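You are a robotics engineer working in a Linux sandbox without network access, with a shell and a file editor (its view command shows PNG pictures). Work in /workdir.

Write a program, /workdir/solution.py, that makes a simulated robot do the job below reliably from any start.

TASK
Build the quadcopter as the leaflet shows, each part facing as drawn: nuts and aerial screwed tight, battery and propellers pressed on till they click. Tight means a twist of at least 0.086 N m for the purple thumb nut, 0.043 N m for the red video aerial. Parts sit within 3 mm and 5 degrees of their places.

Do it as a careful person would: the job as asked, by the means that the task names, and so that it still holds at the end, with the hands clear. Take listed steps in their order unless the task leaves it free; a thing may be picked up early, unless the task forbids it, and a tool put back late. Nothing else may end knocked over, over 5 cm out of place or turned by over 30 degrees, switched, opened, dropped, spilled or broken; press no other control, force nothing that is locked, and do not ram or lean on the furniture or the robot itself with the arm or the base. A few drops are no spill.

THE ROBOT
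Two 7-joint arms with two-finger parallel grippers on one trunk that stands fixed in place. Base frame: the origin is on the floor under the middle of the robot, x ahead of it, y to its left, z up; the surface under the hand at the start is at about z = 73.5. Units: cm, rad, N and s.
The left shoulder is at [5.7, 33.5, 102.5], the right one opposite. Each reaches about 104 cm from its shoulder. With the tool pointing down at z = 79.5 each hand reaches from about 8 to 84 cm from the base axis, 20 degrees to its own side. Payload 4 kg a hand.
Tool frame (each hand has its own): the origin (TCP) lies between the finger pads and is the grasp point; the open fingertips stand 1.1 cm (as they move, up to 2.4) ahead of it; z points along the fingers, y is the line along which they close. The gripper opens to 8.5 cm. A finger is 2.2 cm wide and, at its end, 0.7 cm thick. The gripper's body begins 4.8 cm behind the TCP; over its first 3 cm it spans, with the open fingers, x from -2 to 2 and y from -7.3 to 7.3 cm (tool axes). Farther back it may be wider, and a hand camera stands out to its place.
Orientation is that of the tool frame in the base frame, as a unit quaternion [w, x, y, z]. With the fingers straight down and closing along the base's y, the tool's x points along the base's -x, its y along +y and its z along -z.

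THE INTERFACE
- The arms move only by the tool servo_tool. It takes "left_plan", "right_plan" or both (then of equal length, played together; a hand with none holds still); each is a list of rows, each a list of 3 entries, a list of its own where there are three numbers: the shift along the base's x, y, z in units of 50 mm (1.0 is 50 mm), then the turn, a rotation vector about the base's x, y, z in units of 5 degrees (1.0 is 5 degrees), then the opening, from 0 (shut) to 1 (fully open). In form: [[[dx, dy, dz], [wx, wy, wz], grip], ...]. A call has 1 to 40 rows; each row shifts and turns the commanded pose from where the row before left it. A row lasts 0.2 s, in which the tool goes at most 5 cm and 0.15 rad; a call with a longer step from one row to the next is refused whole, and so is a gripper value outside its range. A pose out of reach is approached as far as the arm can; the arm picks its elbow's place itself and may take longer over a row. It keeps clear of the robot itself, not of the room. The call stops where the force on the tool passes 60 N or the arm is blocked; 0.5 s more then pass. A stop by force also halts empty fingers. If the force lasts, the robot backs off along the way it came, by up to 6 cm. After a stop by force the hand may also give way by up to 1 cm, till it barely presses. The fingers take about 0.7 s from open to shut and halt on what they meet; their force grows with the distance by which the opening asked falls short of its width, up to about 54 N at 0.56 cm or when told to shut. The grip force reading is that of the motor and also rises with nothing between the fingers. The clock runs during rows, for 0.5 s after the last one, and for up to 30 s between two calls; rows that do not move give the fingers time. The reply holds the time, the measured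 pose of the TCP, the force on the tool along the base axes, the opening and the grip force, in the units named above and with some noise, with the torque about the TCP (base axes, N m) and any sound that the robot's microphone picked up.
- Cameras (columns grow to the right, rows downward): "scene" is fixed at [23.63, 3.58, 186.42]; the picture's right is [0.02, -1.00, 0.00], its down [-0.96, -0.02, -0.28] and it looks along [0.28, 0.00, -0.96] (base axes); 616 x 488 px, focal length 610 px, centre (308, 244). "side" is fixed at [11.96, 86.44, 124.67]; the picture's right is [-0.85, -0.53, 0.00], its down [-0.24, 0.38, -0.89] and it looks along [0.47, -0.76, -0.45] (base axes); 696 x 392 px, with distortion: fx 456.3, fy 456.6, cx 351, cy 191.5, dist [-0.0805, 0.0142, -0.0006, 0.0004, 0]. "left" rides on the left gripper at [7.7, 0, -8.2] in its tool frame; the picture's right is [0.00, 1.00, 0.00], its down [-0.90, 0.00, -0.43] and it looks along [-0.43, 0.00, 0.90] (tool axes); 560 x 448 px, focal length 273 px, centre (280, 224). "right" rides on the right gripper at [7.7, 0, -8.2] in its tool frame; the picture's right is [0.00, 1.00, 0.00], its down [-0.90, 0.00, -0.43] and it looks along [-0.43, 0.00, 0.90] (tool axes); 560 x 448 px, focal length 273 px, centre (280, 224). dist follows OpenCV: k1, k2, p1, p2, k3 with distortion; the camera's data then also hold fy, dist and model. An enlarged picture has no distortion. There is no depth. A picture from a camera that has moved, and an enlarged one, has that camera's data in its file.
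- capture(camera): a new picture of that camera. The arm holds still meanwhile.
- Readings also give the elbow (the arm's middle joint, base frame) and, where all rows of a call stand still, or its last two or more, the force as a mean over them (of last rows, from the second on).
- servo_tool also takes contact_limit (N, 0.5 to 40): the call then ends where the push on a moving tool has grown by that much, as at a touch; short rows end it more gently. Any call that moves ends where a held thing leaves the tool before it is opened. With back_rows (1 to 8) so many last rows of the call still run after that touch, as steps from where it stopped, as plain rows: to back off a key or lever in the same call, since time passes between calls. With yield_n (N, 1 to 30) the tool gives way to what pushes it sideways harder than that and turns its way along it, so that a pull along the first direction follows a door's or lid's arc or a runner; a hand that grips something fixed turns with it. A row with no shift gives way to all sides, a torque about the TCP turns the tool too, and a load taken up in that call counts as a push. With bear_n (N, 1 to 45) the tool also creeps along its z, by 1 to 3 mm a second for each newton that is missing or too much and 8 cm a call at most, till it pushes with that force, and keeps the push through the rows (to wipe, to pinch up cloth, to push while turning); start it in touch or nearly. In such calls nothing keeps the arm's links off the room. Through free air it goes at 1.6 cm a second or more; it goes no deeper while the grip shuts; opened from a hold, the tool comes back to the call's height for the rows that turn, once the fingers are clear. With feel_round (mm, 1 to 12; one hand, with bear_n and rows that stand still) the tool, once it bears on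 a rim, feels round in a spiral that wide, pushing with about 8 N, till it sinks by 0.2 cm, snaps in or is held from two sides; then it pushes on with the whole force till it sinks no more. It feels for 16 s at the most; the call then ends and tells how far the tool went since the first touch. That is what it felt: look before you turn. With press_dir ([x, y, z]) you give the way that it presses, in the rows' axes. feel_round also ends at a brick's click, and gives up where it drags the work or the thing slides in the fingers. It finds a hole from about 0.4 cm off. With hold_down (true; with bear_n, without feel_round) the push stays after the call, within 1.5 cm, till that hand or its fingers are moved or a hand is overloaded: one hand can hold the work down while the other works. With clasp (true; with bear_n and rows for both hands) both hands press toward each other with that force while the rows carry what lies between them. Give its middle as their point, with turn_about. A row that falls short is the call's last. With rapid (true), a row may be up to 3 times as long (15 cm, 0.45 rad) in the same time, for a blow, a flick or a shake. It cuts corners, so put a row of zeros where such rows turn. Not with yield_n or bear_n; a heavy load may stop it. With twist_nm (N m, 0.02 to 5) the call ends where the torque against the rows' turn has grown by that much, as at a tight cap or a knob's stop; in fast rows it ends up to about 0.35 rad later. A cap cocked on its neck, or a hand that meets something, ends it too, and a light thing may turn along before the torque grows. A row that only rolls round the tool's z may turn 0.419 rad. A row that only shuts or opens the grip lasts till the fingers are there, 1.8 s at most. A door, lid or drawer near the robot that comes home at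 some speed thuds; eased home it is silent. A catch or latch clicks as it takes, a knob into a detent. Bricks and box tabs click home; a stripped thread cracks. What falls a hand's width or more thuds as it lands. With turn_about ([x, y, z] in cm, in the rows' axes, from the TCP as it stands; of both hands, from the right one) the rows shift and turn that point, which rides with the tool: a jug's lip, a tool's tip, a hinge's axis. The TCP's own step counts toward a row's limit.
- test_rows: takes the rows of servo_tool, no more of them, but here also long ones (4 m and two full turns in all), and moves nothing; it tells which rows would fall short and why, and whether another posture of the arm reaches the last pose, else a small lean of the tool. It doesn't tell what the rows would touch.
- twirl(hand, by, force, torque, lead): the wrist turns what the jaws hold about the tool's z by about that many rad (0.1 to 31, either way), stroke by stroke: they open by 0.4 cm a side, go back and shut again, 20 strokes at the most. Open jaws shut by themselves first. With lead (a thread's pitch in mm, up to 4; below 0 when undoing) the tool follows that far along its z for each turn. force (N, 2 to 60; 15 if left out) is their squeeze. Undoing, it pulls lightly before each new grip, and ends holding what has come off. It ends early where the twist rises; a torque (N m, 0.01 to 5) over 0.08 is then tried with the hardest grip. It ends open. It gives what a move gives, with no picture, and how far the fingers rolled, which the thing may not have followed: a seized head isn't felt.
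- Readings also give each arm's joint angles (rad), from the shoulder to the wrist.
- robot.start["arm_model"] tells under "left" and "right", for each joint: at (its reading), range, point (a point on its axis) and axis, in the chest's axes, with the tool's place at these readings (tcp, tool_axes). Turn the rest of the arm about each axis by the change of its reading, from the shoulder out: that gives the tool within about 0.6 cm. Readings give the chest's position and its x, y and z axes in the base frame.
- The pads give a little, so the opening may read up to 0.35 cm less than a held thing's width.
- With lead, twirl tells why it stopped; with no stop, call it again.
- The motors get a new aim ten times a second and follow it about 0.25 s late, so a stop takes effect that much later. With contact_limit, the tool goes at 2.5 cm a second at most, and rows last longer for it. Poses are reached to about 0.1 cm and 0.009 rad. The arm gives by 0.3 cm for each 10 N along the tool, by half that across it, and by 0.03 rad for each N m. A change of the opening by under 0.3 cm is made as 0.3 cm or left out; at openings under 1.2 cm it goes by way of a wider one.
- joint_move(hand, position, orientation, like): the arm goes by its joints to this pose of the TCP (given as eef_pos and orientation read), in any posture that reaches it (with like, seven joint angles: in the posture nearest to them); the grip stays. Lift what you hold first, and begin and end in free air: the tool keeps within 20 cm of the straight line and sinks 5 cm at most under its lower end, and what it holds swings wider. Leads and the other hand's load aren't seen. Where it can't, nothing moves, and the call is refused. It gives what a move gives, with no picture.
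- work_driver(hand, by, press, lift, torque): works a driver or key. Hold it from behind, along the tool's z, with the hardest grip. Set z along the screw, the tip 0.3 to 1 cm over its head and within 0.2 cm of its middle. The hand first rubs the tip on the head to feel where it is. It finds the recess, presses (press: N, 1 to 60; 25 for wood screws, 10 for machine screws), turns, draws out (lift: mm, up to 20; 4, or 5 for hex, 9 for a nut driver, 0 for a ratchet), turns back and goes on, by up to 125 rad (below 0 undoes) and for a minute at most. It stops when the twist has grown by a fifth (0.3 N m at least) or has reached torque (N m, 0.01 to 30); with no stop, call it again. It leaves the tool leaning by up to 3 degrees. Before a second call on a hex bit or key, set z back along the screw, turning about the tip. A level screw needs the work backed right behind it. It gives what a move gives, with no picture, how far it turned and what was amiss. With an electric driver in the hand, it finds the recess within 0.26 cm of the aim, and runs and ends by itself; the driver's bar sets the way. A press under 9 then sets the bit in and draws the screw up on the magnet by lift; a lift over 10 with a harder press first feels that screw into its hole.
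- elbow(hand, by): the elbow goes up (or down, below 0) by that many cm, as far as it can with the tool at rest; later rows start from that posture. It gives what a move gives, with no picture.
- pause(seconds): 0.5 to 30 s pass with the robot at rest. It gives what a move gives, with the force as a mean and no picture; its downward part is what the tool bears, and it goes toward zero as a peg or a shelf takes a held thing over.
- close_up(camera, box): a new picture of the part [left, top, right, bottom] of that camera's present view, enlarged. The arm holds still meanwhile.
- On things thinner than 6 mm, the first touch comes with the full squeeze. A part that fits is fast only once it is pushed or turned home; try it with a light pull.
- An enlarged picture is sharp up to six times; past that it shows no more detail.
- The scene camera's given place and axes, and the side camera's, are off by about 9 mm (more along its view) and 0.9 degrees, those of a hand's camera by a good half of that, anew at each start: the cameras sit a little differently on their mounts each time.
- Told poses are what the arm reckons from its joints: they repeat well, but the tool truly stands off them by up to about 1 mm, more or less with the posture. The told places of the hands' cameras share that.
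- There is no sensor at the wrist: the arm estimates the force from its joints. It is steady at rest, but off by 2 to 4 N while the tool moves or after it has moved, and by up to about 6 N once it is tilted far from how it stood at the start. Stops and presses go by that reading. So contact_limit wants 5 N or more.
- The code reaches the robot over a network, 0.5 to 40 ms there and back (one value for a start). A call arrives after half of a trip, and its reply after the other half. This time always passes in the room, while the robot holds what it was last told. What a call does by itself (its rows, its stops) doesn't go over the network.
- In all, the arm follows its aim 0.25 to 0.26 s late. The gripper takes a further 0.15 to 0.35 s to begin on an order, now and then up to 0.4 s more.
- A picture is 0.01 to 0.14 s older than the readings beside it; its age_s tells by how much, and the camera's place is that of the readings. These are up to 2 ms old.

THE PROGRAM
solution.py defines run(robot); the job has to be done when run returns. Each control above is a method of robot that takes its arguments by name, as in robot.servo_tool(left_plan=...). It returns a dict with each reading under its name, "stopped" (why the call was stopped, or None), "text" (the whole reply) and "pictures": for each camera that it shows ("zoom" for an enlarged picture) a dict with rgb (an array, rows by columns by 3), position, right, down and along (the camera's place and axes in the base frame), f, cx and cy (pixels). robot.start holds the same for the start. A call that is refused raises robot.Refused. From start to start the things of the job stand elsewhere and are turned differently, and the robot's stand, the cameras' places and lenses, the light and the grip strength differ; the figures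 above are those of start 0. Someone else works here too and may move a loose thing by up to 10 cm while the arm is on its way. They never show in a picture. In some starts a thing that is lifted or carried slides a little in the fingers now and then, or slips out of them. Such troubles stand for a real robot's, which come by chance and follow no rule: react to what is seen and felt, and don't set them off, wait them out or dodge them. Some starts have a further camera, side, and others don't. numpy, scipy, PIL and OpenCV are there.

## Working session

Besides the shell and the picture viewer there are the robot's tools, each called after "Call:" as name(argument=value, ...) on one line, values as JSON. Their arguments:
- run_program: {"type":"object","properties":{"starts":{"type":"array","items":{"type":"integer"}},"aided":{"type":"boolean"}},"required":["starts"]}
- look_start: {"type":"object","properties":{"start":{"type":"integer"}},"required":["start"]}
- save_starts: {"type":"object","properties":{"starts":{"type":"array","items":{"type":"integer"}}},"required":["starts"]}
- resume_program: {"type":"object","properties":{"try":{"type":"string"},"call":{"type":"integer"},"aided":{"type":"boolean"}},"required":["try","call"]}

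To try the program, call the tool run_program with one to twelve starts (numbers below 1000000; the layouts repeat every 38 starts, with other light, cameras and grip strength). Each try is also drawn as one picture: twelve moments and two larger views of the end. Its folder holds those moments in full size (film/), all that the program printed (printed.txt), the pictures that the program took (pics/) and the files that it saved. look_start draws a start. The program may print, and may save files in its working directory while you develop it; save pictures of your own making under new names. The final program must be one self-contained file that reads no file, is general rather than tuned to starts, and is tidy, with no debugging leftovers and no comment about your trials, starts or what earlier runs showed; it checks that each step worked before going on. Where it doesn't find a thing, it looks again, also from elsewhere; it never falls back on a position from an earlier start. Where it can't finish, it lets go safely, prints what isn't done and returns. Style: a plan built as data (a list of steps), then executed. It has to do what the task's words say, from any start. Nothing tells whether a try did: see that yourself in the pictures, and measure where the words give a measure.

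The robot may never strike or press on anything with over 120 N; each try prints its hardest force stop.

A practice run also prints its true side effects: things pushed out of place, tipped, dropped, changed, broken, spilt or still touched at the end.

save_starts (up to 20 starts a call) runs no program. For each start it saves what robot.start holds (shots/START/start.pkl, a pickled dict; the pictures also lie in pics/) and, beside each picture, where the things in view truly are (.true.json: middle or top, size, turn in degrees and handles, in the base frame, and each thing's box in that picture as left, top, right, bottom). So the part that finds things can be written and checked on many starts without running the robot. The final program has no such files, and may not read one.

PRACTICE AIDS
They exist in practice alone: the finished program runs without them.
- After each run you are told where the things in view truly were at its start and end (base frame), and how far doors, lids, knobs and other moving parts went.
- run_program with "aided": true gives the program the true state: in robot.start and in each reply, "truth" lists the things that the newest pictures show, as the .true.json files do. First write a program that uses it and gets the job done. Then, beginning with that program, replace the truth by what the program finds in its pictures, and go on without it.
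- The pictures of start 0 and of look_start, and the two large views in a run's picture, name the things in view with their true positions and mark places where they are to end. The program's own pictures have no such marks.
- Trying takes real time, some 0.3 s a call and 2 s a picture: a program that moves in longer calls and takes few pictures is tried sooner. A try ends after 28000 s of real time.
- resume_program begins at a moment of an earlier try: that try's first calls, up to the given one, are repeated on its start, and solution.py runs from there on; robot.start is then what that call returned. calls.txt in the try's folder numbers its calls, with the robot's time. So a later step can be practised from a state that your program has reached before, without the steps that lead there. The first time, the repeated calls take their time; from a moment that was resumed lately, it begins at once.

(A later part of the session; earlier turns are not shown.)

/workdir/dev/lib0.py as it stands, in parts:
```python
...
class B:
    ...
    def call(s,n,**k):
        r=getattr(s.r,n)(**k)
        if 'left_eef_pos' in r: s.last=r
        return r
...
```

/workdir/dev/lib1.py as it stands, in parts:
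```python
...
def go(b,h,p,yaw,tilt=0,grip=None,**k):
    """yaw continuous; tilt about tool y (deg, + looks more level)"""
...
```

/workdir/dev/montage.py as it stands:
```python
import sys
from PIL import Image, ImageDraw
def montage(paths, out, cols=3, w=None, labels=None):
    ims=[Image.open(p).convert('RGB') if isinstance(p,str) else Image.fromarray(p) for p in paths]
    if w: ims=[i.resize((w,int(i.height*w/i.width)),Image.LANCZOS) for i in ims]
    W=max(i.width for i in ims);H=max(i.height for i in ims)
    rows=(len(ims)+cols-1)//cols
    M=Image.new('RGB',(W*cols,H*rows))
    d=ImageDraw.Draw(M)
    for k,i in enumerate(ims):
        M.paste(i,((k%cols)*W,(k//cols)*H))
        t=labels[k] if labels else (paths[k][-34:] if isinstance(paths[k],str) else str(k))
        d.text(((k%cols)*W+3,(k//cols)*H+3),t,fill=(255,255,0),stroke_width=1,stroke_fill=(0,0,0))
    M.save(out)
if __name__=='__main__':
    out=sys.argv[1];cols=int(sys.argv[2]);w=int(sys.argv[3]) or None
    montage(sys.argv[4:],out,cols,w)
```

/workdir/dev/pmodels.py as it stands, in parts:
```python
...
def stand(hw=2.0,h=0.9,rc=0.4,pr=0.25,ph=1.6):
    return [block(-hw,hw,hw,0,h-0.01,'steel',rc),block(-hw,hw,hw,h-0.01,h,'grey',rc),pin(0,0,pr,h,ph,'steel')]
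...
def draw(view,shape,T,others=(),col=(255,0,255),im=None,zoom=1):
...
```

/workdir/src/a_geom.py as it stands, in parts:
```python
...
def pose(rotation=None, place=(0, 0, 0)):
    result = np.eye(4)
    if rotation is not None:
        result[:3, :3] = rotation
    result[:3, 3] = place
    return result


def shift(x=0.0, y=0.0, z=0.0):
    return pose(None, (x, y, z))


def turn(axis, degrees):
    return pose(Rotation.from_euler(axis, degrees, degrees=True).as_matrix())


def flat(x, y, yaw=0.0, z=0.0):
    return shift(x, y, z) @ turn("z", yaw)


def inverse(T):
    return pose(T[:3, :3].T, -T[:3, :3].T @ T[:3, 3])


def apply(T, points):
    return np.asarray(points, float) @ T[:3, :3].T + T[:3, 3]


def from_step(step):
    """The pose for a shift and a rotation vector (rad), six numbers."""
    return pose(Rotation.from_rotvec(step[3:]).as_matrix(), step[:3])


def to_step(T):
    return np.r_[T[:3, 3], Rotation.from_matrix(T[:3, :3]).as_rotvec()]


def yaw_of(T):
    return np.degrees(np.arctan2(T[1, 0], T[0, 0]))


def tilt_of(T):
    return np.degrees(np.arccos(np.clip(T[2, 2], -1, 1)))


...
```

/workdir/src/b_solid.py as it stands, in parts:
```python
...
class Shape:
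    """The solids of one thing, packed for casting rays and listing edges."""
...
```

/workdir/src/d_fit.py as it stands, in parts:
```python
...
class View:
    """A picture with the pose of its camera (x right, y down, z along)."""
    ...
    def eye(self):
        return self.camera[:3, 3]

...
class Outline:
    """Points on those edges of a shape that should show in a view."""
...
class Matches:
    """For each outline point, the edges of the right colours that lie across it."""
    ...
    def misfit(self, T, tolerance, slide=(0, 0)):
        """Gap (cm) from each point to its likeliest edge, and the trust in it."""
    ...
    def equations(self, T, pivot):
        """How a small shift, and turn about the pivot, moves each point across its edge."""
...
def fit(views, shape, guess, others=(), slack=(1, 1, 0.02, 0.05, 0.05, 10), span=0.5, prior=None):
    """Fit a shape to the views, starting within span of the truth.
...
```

```bash
cd /workdir; cat > dev/ba.py <<'E'
import sys,pickle,time,inspect,json; sys.path.insert(0,'/workdir/dev')
from pmodels import *
import pmodels
from montage import montage
import scipy.sparse as sp, scipy.sparse.linalg as spl
np.set_printoptions(precision=3,suppress=True,linewidth=160)
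def pts(solids): return np.concatenate([s.rings.reshape(-1,3) for s in solids])
def bundle(views,inst,dims,corr,spans,fixed={},dimsig=0.15,nuis=(0.03,0.03),verbose=True):
    """views: dict(pic,hand,inst,D); inst: name->dict(f,kw,T,slack); dims: fname->dict"""
    d0={k:dict(v) for k,v in dims.items()}
    for o in inst.values(): o.setdefault('T0',o['T'].copy())
    idx={};n=0
    def slot(k,m):
        nonlocal n; idx[k]=np.arange(n,n+m); n+=m
    for h in corr: slot(h,6)
    for k in inst: slot(('i',k),6)
    for i in range(len(views)): slot(i,6)
    for f in dims: slot(('d',f),len(dims[f]))
    for span in spans:
        H=np.zeros((n,n));g=np.zeros(n); sh={};dV={}
        for k,o in inst.items():
            F=lambda d:getattr(pmodels,o['f'])(**o.get('kw',{}),**d)
            d=dims[o['f']]; sh[k]=Shape(F(d)); dV[k]=np.array([(pts(F({**d,a:d[a]+0.001}))-sh[k].points)/0.001 for a in d]).reshape(len(d),len(sh[k].points),3)
        sc={}
        for i,w in enumerate(views):
            v=w.setdefault('v',View(w['pic'])); v.camera=v.told@corr[w['hand']]
            k=w['inst']; T=w['D']@inst[k]['T']; o=Outline(v,sh[k],T,w.get('others',()),count=1000)
            if len(o)<10: continue
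            m=Matches(v,o,T,span); gap,tr=m.misfit(T,max(0.02,span/3)); wt=tr/(tr+0.15)/(0.05**2)*0.1
            piv=inst[k]['T'][:3,3]; J=m.equations(T,piv); Jc=m.equations(T,v.eye); R=v.camera[:3,:3]
            dP=dV[k][:,o.corners[:,0]]*(1-o.share)+dV[k][:,o.corners[:,1]]*o.share
            Jd=np.einsum('anc,nc->na',dP@T[:3,:3].T,J[:,:3])
            A=np.c_[-Jc[:,:3]@R,-Jc[:,3:]@R,J,J,Jd]; ii=np.r_[idx[w['hand']],idx['i',k],idx[i],idx['d',inst[k]['f']]]
            H[np.ix_(ii,ii)]+=A.T@(A*wt[:,None]); g[ii]+=A.T@(wt*gap); sc.setdefault(k,[]).append(np.mean(tr>0.2))
        def prior(ii,sig,val): H[ii,ii]+=1/np.array(sig)**2; g[ii]-=np.array(val)/np.array(sig)**2
        for h in corr: prior(idx[h],[1]*3+[0.02]*3,to_step(corr[h]))
        for k,o in inst.items():
            s=o['slack']; prior(idx['i',k],np.r_[s[:3],np.radians(s[3:])],np.r_[o['T'][:3,3]-o['T0'][:3,3],to_step(o['T']@inverse(o['T0']))[3:]])
        for i,w in enumerate(views):
            p=inst[w['inst']]['T'][:3,3]; prior(idx[i],w.get('sig',[nuis[0]]*3+[np.radians(nuis[1])]*3),to_step(shift(*-p)@w['D']@shift(*p)))
        for f in dims: prior(idx['d',f],[1e-4 if a in fixed.get(f,()) else dimsig for a in dims[f]],[dims[f][a]-d0[f][a] for a in dims[f]])
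        x=np.linalg.solve(H,g)
        for h in corr: corr[h]=corr[h]@from_step(x[idx[h]])
        for i,w in enumerate(views):
            p=inst[w['inst']]['T'][:3,3]; w['D']=shift(*p)@from_step(x[idx[i]])@shift(*-p)@w['D']
        for k,o in inst.items():
            p=o['T'][:3,3].copy(); o['T']=shift(*p)@from_step(x[idx['i',k]])@shift(*-p)@o['T']
        for f in dims:
            for a,dx in zip(dims[f],x[idx['d',f]]): dims[f][a]+=dx
    if verbose: print({k:round(float(np.mean(v)),2) for k,v in sc.items()})
    return sh
def defaults(f): return {k:p.default for k,p in inspect.signature(getattr(pmodels,f)).parameters.items() if isinstance(p.default,float)}
if __name__=='__main__':
    from t1 import init,P
    init['stand']=(stand,flat(68.3,29.2,0,73.5)); init['aerial']=(aerial,flat(48,46.7,31,73.5+0.8)@turn('y',87.5)@shift(0,0,-3.6))
    inst={k:dict(f={'warm':'arm'}.get(k,k),kw={'paint':'white'} if k=='warm' else {},T=T,slack=(1,1,0.002,0.01,0.01,10)) for k,(f,T) in init.items()}
    inst['aerial']['slack']=(1,1,.3,3,3,10); inst['nut']['slack']=(1,1,0.002,0.01,0.01,.1)
    views=[dict(pic=p,hand=p['hand'],inst=p['tag'],D=np.eye(4)) for p in P]
    dims={o['f']:defaults(o['f']) for o in inst.values()}
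    dims['arm'].update(zt=3.7,zr=2.1,b1=2.05,b0=0.85,z0=0.7,pt=2.2,g1=2.45,bt=4.1,bk=3.8); dims['esc'].update(z0=0.7,z1=0.86,cz=1.1,fl=1.0,fp=0.33); dims['fc'].update(z0=0.7,z1=0.86,cz=1.1,kz=1.15)
    # first: rough correction from single-view fits
    from scipy.optimize import least_squares
    corr={}
    for h in('left','right'):
        M=[]
        for w in views:
            if w['hand']==h and w['inst'] in('top','bottom','fc','esc','arm','prop'):
                v=View(w['pic']); T=init[w['inst']][1]; r=fit([v],Shape(init[w['inst']][0]()),T,slack=(1,1,.3,.5,.5,5),span=1.6); M.append((v.told,inverse(v.told)@r.pose,T))
        def res(x): return np.r_[np.concatenate([to_step(inverse(T)@c@from_step(x)@m)*[1,1,1,5,5,5] for c,m,T in M]),x[3:]*10]
        corr[h]=from_step(least_squares(res,np.zeros(6)).x)
    for w in views:
        if w['inst']=='stand':
            r=fit([View(w['pic'],corr['left'])],Shape(stand()),inst['stand']['T'],span=1.6); print(r.score,r.pose[:3,3])
            if r.score>0.5: inst['stand']['T']=r.pose
    for k,o in inst.items():
        r=fit([View(w['pic'],corr[w['hand']]) for w in views if w['inst']==k],Shape(getattr(pmodels,o['f'])(**o['kw'],**dims[o['f']])),o['T'],slack=o['slack'],span=0.6); o['T']=r.pose
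    fixed=dict(arm=['hw'] if 0 else [],aerial=[],cam=[])
    sh=bundle(views,inst,dims,corr,[0.4]*5+[0.25]*5+[0.15]*5+[0.08]*5,fixed)
    for h in corr: print(h,to_step(corr[h]))
    for f in dims: print(f,' '.join(f'{a}={v:.3f}' for a,v in dims[f].items()))
    for k,o in inst.items(): print(k,o['T'][:3,3],round(yaw_of(o['T']),1),round(tilt_of(o['T']),1),'nuis',np.std([apply(w['D'],o['T'][:3,3]) for w in views if w['inst']==k],0))
    for w in views: w.pop('v')
    pickle.dump((views,inst,dims,corr),open('dev/ba0.pkl','wb'))
    ims=[]
    for k in inst:
        w=[w for w in views if w['inst']==k][0 if k in('arm','bat','stand') else -1]
        ims.append(draw(View(w['pic'],corr[w['hand']]),sh[k],w['D']@inst[k]['T'])[::-1,::-1].copy())
    montage(ims,'dev/m.png',4,490)
E
time python3 dev/ba.py
```

```text
0.15877437325905291 [68.76  27.406 73.5  ]
0.018032786885245903 [68.797 28.689 73.499]
0.0 [68.779 28.007 73.5  ]
0.08985024958402663 [68.411 30.68  73.5  ]
0.35748218527315917 [70.865 29.326 73.505]
{'esc': 0.81, 'arm': 0.97, 'nut': 0.97, 'stand': 0.01, 'top': 0.81, 'aerial': 0.94, 'warm': 0.89, 'bottom': 0.73, 'fc': 0.91, 'cam': 0.83, 'prop': 0.88, 'bat': 0.89}
left [-0.436 -0.359 -0.406  0.003 -0.006 -0.008]
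right [ 0.68  -0.553 -0.314 -0.003  0.003 -0.012]
bottom x0=-7.686 x1=7.984 hw=2.091 ch=0.695 waist=3.285 tab=7.079 tw=1.090 z0=0.490 z1=0.804 rs=4.796 rp=6.400 rpost=2.152 hs=5.308 hp=1.586 hpost=3.385 r1=0.206 r2=0.177 r3=0.134 cx=6.388 ix=1.017 iy=1.218 t=0.336 zk=1.437 zt=1.584 out=0.178 tt=0.161 lx=1.552 ly=1.325
top x0=-7.701 x1=8.021 hw=2.101 ch=0.669 waist=3.307 tab=5.708 tw=1.103 z1=0.277 rs=4.750 rh=0.240 ex=3.663 el=1.208 ek=0.958 et=0.930 sy=1.792 sl=1.606 sk=1.263 st=1.286 t=0.293 out=-0.031 tt=0.335 px0=-3.217 px1=-2.386 py=0.601 pw=0.264 ax=-6.411 hr=0.561 hh=0.482 sr=0.299 sh=1.189
esc hw=1.957 z0=0.746 z1=0.919 rc=0.208 rh=0.183 rl=0.405 cl=1.001 cw=0.249 cy=1.704 cz=1.138 uz=0.638 fl=1.059 fw=0.098 fp=0.363 fz=1.161 c0=1.955 c1=3.604 cr=0.488 czz=0.685
fc hw=1.945 z0=0.696 z1=0.867 rc=0.202 rh=0.182 rl=0.414 cl=0.998 cw=0.250 cy=1.694 cz=1.090 uz=0.627 kx=1.081 ky=1.078 kz=1.130 a0=-0.905 a1=-0.007 a2=0.958 aw=0.307 ah=0.813
cam hx=1.005 hy=1.203 h=2.443 rc=0.221 lr=0.684 l1=2.201 lz=1.603
arm hw=0.808 rc=0.220 z0=0.822 zt=3.834 zr=2.231 xr=2.417 rh=0.226 xp=1.604 bw=0.705 b0=1.014 b1=2.162 m=7.718 p0=1.135 p1=1.610 pk=1.632 pt=2.238 gr=1.349 g1=2.667 br=1.403 bk=3.762 bt=4.143 brt=1.165 sr=0.256 sh=4.974 lx=3.206 lr=0.497 w0=2.208 ww=0.267 wx=3.312 wp=1.201 wl=0.401 wz0=1.286 wz1=1.881 dr=0.802 dw=0.194
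nut r=0.767 h=1.772 rh=0.230
aerial r0=0.655 h0=1.663 c0=0.615 c1=2.224 rs=0.299 k0=5.063 kr=0.427 k1=5.356 rc=0.892 k2=6.869 rt=0.592 h=7.270
bat hl=3.622 hw=1.766 h=2.956 rc=0.302 x1=-2.325 e=-0.016 l0=-1.775 l1=3.261 lw=1.305
prop r=0.709 k=1.624 r2=0.528 k2=1.951 r3=0.224 h=2.205 zc=0.344 w0=0.346 w1=0.580 w2=0.739 w3=0.679 w4=0.448 w5=0.121 d0=0.209 d1=0.269 d2=0.260 d3=0.194 d4=0.101 d5=0.022 R=6.328
stand hw=2.055 h=0.966 rc=0.258 pr=0.493 ph=1.550
bottom [61.65  -3.389 73.5  ] 174.9 0.0 nuis [0.019 0.011 0.024]
top [52.368 39.705 73.5  ] -140.2 0.0 nuis [0.01  0.017 0.01 ]
esc [44.327  7.971 73.5  ] -47.4 0.0 nuis [0.012 0.003 0.006]
fc [ 44.734 -13.148  73.5  ] 89.4 0.0 nuis [0.011 0.007 0.012]
cam [44.125 -4.593 73.499] -119.6 0.0 nuis [0.006 0.009 0.008]
arm [53.357 13.132 73.5  ] -50.6 0.0 nuis [0.015 0.012 0.003]
warm [54.696 22.88  73.5  ] -5.5 0.0 nuis [0.008 0.01  0.007]
nut [46.041 20.983 73.5  ] -0.0 0.0 nuis [0.009 0.01  0.006]
aerial [44.826 44.844 74.11 ] 13.3 87.1 nuis [0.011 0.012 0.007]
bat [77.112 -5.248 73.5  ] -60.5 0.0 nuis [0.013 0.017 0.018]
prop [ 44.795 -27.095  73.5  ] 4.6 0.0 nuis [0.009 0.018 0.01 ]
stand [68.538 28.925 73.5  ] 5.1 0.0 nuis [0.004 0.002 0.001]
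real	0m28.855s
user	0m48.133s
sys	0m0.963s
```

View /workdir/dev/m.png

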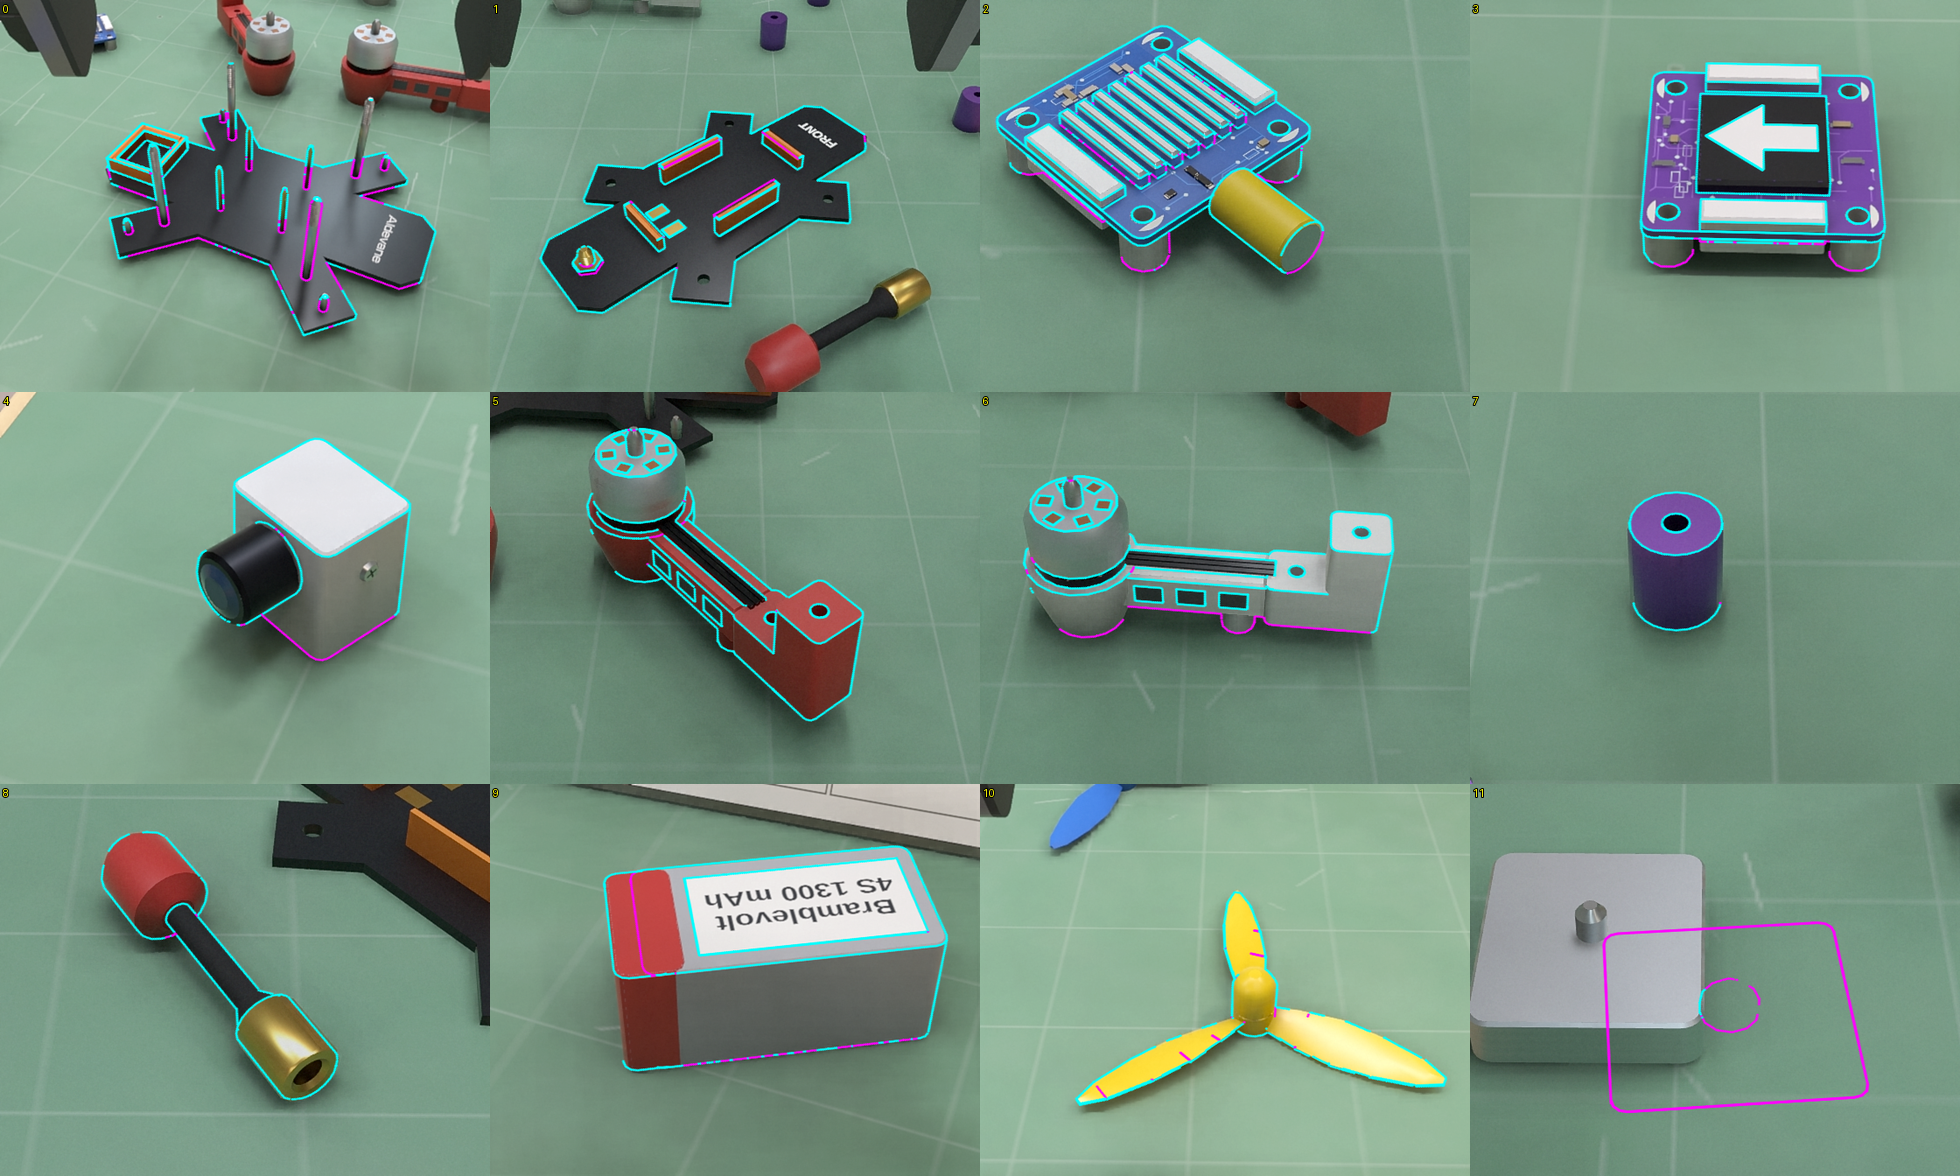

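```bash
cd /workdir
cat dev/lib0.py dev/lib1.py > solution.py; cat >> solution.py <<'E'
import pickle,os
np.set_printoptions(precision=3,suppress=True,linewidth=160)
def run(robot):
    b=B(robot); b.yaw={'left':0,'right':0}; b.tilt={'left':0,'right':0}; b.pics=[]
    def snap(h,tag,box=None):
        r=b.call('capture',camera=h) if box is None else b.call('close_up',camera=h,box=box)
        pic=list(r['pictures'].values())[0]; pic.update(tag=tag,hand=h,last={k:v for k,v in b.last.items() if k not in('pictures','text')}); b.pics.append(pic); return pic
    def tcp(p):
        R=np.column_stack([p['right'],p['down'],p['along']]); Rt=R@np.array([[0,1,0],[-0.9026,0,-0.4305],[-0.4305,0,0.9026]])
        return p['position']-Rt@[7.695,0,-8.084],Rt
    go(b,'right',np.array([62,-32,90.]),-150)
    t0,R0=tcp(snap('right','a')); e0=b.pose('right')[0]
    for d,w in [((0,0,0),0),((.03,0,0),0),((.03,0,0),0),((-.03,0,0),0),((-.03,0,0),0),((0,.05,0),0),((0,.05,0),0),((0,-.1,0),0),((0,0,0),.3),((0,0,0),.3),((0,0,0),-.6),((0,0,-2),0),((0,0,-2),0),((0,0,4),0),((3,0,0),0),((-3,0,0),0)]:
        r=b.call('servo_tool',right_plan=[[list(np.array(d)/5),[0,0,w/5],1]])
        t,R=tcp(snap('right','s')); e=b.pose('right')[0]
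        r=b.call('pause',seconds=0.5)
        print(d,w,'cam',t-t0,np.degrees(Rot.from_matrix(R@R0.T).as_rotvec()),'eef',e-e0,'later',b.pose('right')[0]-e0,r['right_contact_force'])
    go(b,'left',np.array([52,22,100.]),0); go(b,'left',np.array([52,22,86.]),0)
    go(b,'right',np.array([50,-8,95.]),90-180); go(b,'right',np.array([52,4,88.]),-270,50)
    snap('right','side')
    for g in (1,.75,.5,.3,.2,0):
        r=b.call('servo_tool',left_plan=[[[0,0,0],[0,0,0],g]]); print(g,r['time'],r['left_grip_width'],r['left_finger_force']); b.grip['left']=g
        snap('left','f%g'%g,[100,200,460,448])
    go(b,'left',np.array([52,22,86.]),90)
    for g in (0,.2,.5,1):
        r=b.call('servo_tool',left_plan=[[[0,0,0],[0,0,0],g]]); print(g,r['time'],r['left_grip_width'],r['left_finger_force']); b.grip['left']=g
        snap('right','o%g'%g,[140,100,420,324])
    go(b,'right',np.array([50,-8,95.]),-200,0);go(b,'right',np.array([68,-38,82.]),-150,0,grip=0.2);go(b,'right',np.array([58,-32,77.]),-150,0)
    r=b.call('servo_tool',right_plan=[[[0,0,-0.02],[0,0,0],.2]]*20,contact_limit=6); print(r['text'])
    r=b.call('pause',seconds=0.5); print(r['right_eef_pos'],r['right_contact_force'])
    for k in range(4):
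        r=b.call('servo_tool',right_plan=[[[0,0,0.02],[0,0,0],.2]]+[[[0,0,0],[0,0,0],.2]]*2); print(r['right_eef_pos'],r['right_contact_force'])
    r=b.call('servo_tool',right_plan=[[[0,0,0],[0,0,0],.2]]*10,bear_n=10); print(r['text'])
    r=b.call('servo_tool',right_plan=[[[0,0,1],[0,0,0],.2]]); print(r['right_eef_pos'],r['right_contact_force'])
    print(b.call('test_rows',right_plan=[[[8,0,0],[0,0,0],.2]])['text'])
    pickle.dump(b.pics,open('views.pkl','wb'))
E
```

```text
(no output)
```

Call:
run_program(starts=[0])

```text
start 0: the program ran to its end; ended at 82 s after 88 calls; force stops 0; side effects: none; picture: runs/009_start0/film.png
truly, at the start (base frame, cm): drone bottom plate middle [61.5, -3.2, 76.2], turned -95.0 degrees; blue motor driver board middle [43.8, 8.5, 74.1], turned 43.0 degrees; purple flight controller middle [44.7, -13.0, 74.1], turned 179.0 degrees; small drone camera middle [43.8, -5.0, 74.8], turned -30.0 degrees; drone top plate middle [52.3, 39.5, 74.1], turned -50.0 degrees; red motor arm middle [56.1, 9.8, 76.0], turned -51.0 degrees; red motor arm middle [67.6, 8.4, 76.0], turned -177.0 degrees; white motor arm middle [79.9, 35.4, 76.0], turned 51.0 degrees; white motor arm middle [59.0, 22.4, 76.0], turned -5.0 degrees; purple thumb nut middle [39.8, 34.3, 74.4], turned -135.0 degrees; purple thumb nut middle [49.4, 26.7, 74.4], turned -142.0 degrees; purple thumb nut middle [67.6, 52.0, 74.4], turned -59.0 degrees; purple thumb nut middle [46.1, 20.9, 74.4], turned -92.0 degrees; red video aerial middle [48.0, 46.7, 74.3], turned -57.0 degrees; grey flight battery middle [77.0, -5.1, 75.0], turned 29.0 degrees; yellow propeller middle [46.3, -26.8, 74.6], turned 5.0 degrees
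truly, at the end (base frame, cm): drone bottom plate middle [61.5, -3.2, 76.2], turned -95.0 degrees; blue motor driver board middle [43.8, 8.5, 74.1], turned 43.0 degrees; purple flight controller middle [44.7, -13.0, 74.1], turned 179.0 degrees; small drone camera middle [43.8, -5.0, 74.8], turned -30.0 degrees; drone top plate middle [52.3, 39.5, 74.1], turned -50.0 degrees; red motor arm middle [56.1, 9.8, 76.0], turned -51.0 degrees; red motor arm middle [67.6, 8.4, 76.0], turned -177.0 degrees; white motor arm middle [79.9, 35.4, 76.0], turned 51.0 degrees; white motor arm middle [59.0, 22.4, 76.0], turned -5.0 degrees; purple thumb nut middle [39.8, 34.3, 74.4], turned -135.0 degrees; purple thumb nut middle [49.4, 26.7, 74.4], turned -142.0 degrees; purple thumb nut middle [67.6, 52.0, 74.4], turned -59.0 degrees; purple thumb nut middle [46.1, 20.9, 74.4], turned -92.0 degrees; red video aerial middle [48.0, 46.7, 74.3], turned -57.0 degrees; grey flight battery middle [77.0, -5.1, 75.0], turned 29.0 degrees; yellow propeller middle [46.3, -26.8, 74.6], turned 5.0 degrees
 eef [-0.02  0.01  0.01] later [0.   0.01 0.02] [1.6, -0.3, 1.1]
1 46.3 8.51 0.0
0.75 47.5 6.44 0.0
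0.5 48.7 4.23 0.0
0.3 49.9 2.53 0.1
0.2 51.1 1.73 0.1
0 52.3 0.0 39.5
0 56.4 0.0 39.1
0.2 57.7 1.68 0.1
0.5 59.5 4.28 0.0
1 61.4 8.51 0.1
time: 72.8
left_eef_pos: [52.01, 21.99, 86.01]
left_orientation: [-0.001, -0.705, 0.709, -0.001]
left_contact_force: [0.8, 0.2, -1.6]
left_wrist_torque: [0.07, 0.0, 0.07]
left_grip_width: 8.51
left_finger_force: 0.1
left_joint angles: [-0.063, 0.644, -0.459, 1.677, 0.346, 0.901, 1.045]
left_elbow: [31.0, 35.22, 136.31]
right_eef_pos: [57.91, -31.96, 76.0]
right_orientation: [0.001, 0.966, 0.26, 0.001]
right_contact_force: [0.8, -0.4, 2.9]
right_wrist_torque: [-0.05, 0.2, 0.04]
right_grip_width: 1.73
right_finger_force: 0.2
right_joint angles: [-0.03, 0.84, -0.079, 1.588, 0.089, 0.716, 0.436]
right_elbow: [37.3, -34.48, 130.6]
right joints allow a turn about the tool's z of: [4.363, -3.316]
chest position: [0.01, -0.0, 102.49]
chest axes: [[1.0, 0.0, 0.0], [0.0, 1.0, 0.0], [0.0, 0.0, 1.0]]
stopped in row 15 (right hand): the force on the tool changed by as much as was asked; the commanded pose now lies on the row's line, as far along as the tool got
[57.93, -31.96, 76.01] [0.9, -0.5, 2.4]
[57.94, -31.95, 76.12] [1.0, 0.2, 0.9]
[57.92, -31.96, 76.22] [0.3, -0.5, 0.0]
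[57.95, -31.96, 76.32] [-0.6, -0.3, 0.2]
[57.94, -31.96, 76.43] [0.1, -0.7, 0.3]
time: 80.9
left_eef_pos: [52.0, 22.0, 86.02]
left_orientation: [-0.001, -0.705, 0.709, -0.001]
left_contact_force: [0.8, 0.3, -1.6]
left_mean force: [0.76, 0.22, -1.6]
left_wrist_torque: [0.06, 0.0, 0.06]
left_grip_width: 8.51
left_finger_force: 0.0
left_joint angles: [-0.063, 0.644, -0.459, 1.677, 0.346, 0.901, 1.045]
left_elbow: [31.0, 35.22, 136.31]
right_eef_pos: [57.95, -31.95, 75.99]
right_orientation: [0.001, 0.966, 0.26, 0.001]
right_contact_force: [-2.6, -0.8, 10.1]
right_mean force: [-2.32, -0.64, 9.17]
right_wrist_torque: [0.01, 0.05, 0.03]
right_grip_width: 1.73
right_finger_force: 0.0
right_joint angles: [-0.028, 0.841, -0.077, 1.587, 0.091, 0.716, 0.435]
right_elbow: [37.29, -34.4, 130.62]
right joints allow a turn about the tool's z of: [4.363, -3.316]
chest position: [-0.01, 0.01, 102.49]
chest axes: [[1.0, 0.0, 0.0002], [0.0, 1.0, -0.0001], [-0.0002, 0.0001, 1.0]]
[57.92, -32.0, 80.59] [0.1, -0.5, 2.1]
right hand would fall short: row 1 (row 1: joint 4 at its end (1 is at the shoulder); short by 18.7 cm and 0.0 rad; no clear posture reaches the last pose from here)
```

```bash
cd /workdir; head -30 runs/009_start0/printed.txt; python3 - <<'E'
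import pickle,sys; sys.path.insert(0,'dev')
from montage import *
import numpy as np
P=[p for p in pickle.load(open('runs/009_start0/views.pkl','rb')) if p['tag'] not in 'as']
montage([(255*(p['rgb']/255)**0.6).astype(np.uint8) for p in P],'dev/m.png',4,480,[p['tag'] for p in P])
E
```

```text
(0, 0, 0) 0 cam [-0.006 -0.002  0.041] [-0.034 -0.097  0.153] eef [-0.02  0.01  0.05] later [-0.02  0.01  0.05] [-0.5, 0.7, 2.2]
(0.03, 0, 0) 0 cam [ 0.08  -0.01   0.013] [-0.021 -0.065  0.15 ] eef [0.07 0.04 0.03] later [0.07 0.05 0.05] [-0.2, -0.2, 1.6]
(0.03, 0, 0) 0 cam [ 0.082 -0.     0.031] [-0.024 -0.087  0.149] eef [0.07 0.04 0.05] later [0.07 0.05 0.04] [-0.2, -0.3, 1.6]
(-0.03, 0, 0) 0 cam [ 0.083 -0.001  0.031] [-0.02  -0.084  0.152] eef [0.07 0.05 0.05] later [0.07 0.04 0.05] [-0.2, -0.2, 1.6]
(-0.03, 0, 0) 0 cam [ 0.082 -0.     0.031] [-0.021 -0.085  0.149] eef [0.07 0.04 0.05] later [0.07 0.04 0.05] [-0.2, -0.3, 1.6]
(0, 0.05, 0) 0 cam [0.001 0.116 0.056] [-0.028 -0.135  0.175] eef [-0.01  0.17  0.02] later [-0.02  0.15  0.02] [1.0, -1.3, 2.9]
(0, 0.05, 0) 0 cam [-0.014  0.097  0.049] [-0.028 -0.106  0.167] eef [-0.02  0.15  0.01] later [-0.02  0.15  0.02] [1.0, -1.3, 2.9]
(0, -0.1, 0) 0 cam [-0.016 -0.01   0.041] [-0.026 -0.094  0.153] eef [-0.01  0.01  0.03] later [-0.01  0.03  0.03] [1.1, -1.2, 1.5]
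(0, 0, 0) 0.3 cam [-0.016  0.008  0.041] [-0.031 -0.094  0.157] eef [-0.01  0.03  0.03] later [-0.01  0.03  0.03] [1.1, -1.2, 1.4]
(0, 0, 0) 0.3 cam [0.036 0.016 0.026] [-0.027 -0.06   0.699] eef [0.04 0.03 0.01] later [0.06 0.04 0.07] [1.2, -0.8, 0.3]
(0, 0, 0) -0.6 cam [0.054 0.027 0.071] [-0.033 -0.095  0.161] eef [0.05 0.04 0.06] later [0.06 0.03 0.07] [0.9, -0.5, 0.9]
(0, 0, -2) 0 cam [ 0.059  0.017 -1.921] [-0.029 -0.115  0.172] eef [ 0.05  0.05 -1.89] later [ 0.03  0.05 -1.9 ] [0.0, -0.5, 1.2]
(0, 0, -2) 0 cam [-0.016  0.014 -3.946] [-0.048 -0.085  0.165] eef [-0.01  0.05 -3.94] later [-0.02  0.04 -3.95] [1.1, -0.7, 1.1]
(0, 0, 4) 0 cam [-0.011 -0.     0.069] [-0.013 -0.193  0.158] eef [-0.02  0.03  0.06] later [-0.01  0.03  0.06] [0.1, -0.9, 1.5]
(3, 0, 0) 0 cam [3.039 0.044 0.016] [-0.032  0.032  0.192] eef [3.03 0.08 0.03] later [3.01 0.06 0.05] [0.6, 0.0, 1.0]
(-3, 0, 0) 0 cam [-0.007 -0.01   0.045] [-0.021 -0.227  0.152] eef [-0.02  0.01  0.01] later [0.   0.01 0.02] [1.6, -0.3, 1.1]
1 46.3 8.51 0.0
0.75 47.5 6.44 0.0
0.5 48.7 4.23 0.0
0.3 49.9 2.53 0.1
0.2 51.1 1.73 0.1
0 52.3 0.0 39.5
0 56.4 0.0 39.1
0.2 57.7 1.68 0.1
0.5 59.5 4.28 0.0
1 61.4 8.51 0.1
time: 72.8
left_eef_pos: [52.01, 21.99, 86.01]
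left_orientation: [-0.001, -0.705, 0.709, -0.001]
left_contact_force: [0.8, 0.2, -1.6]
```

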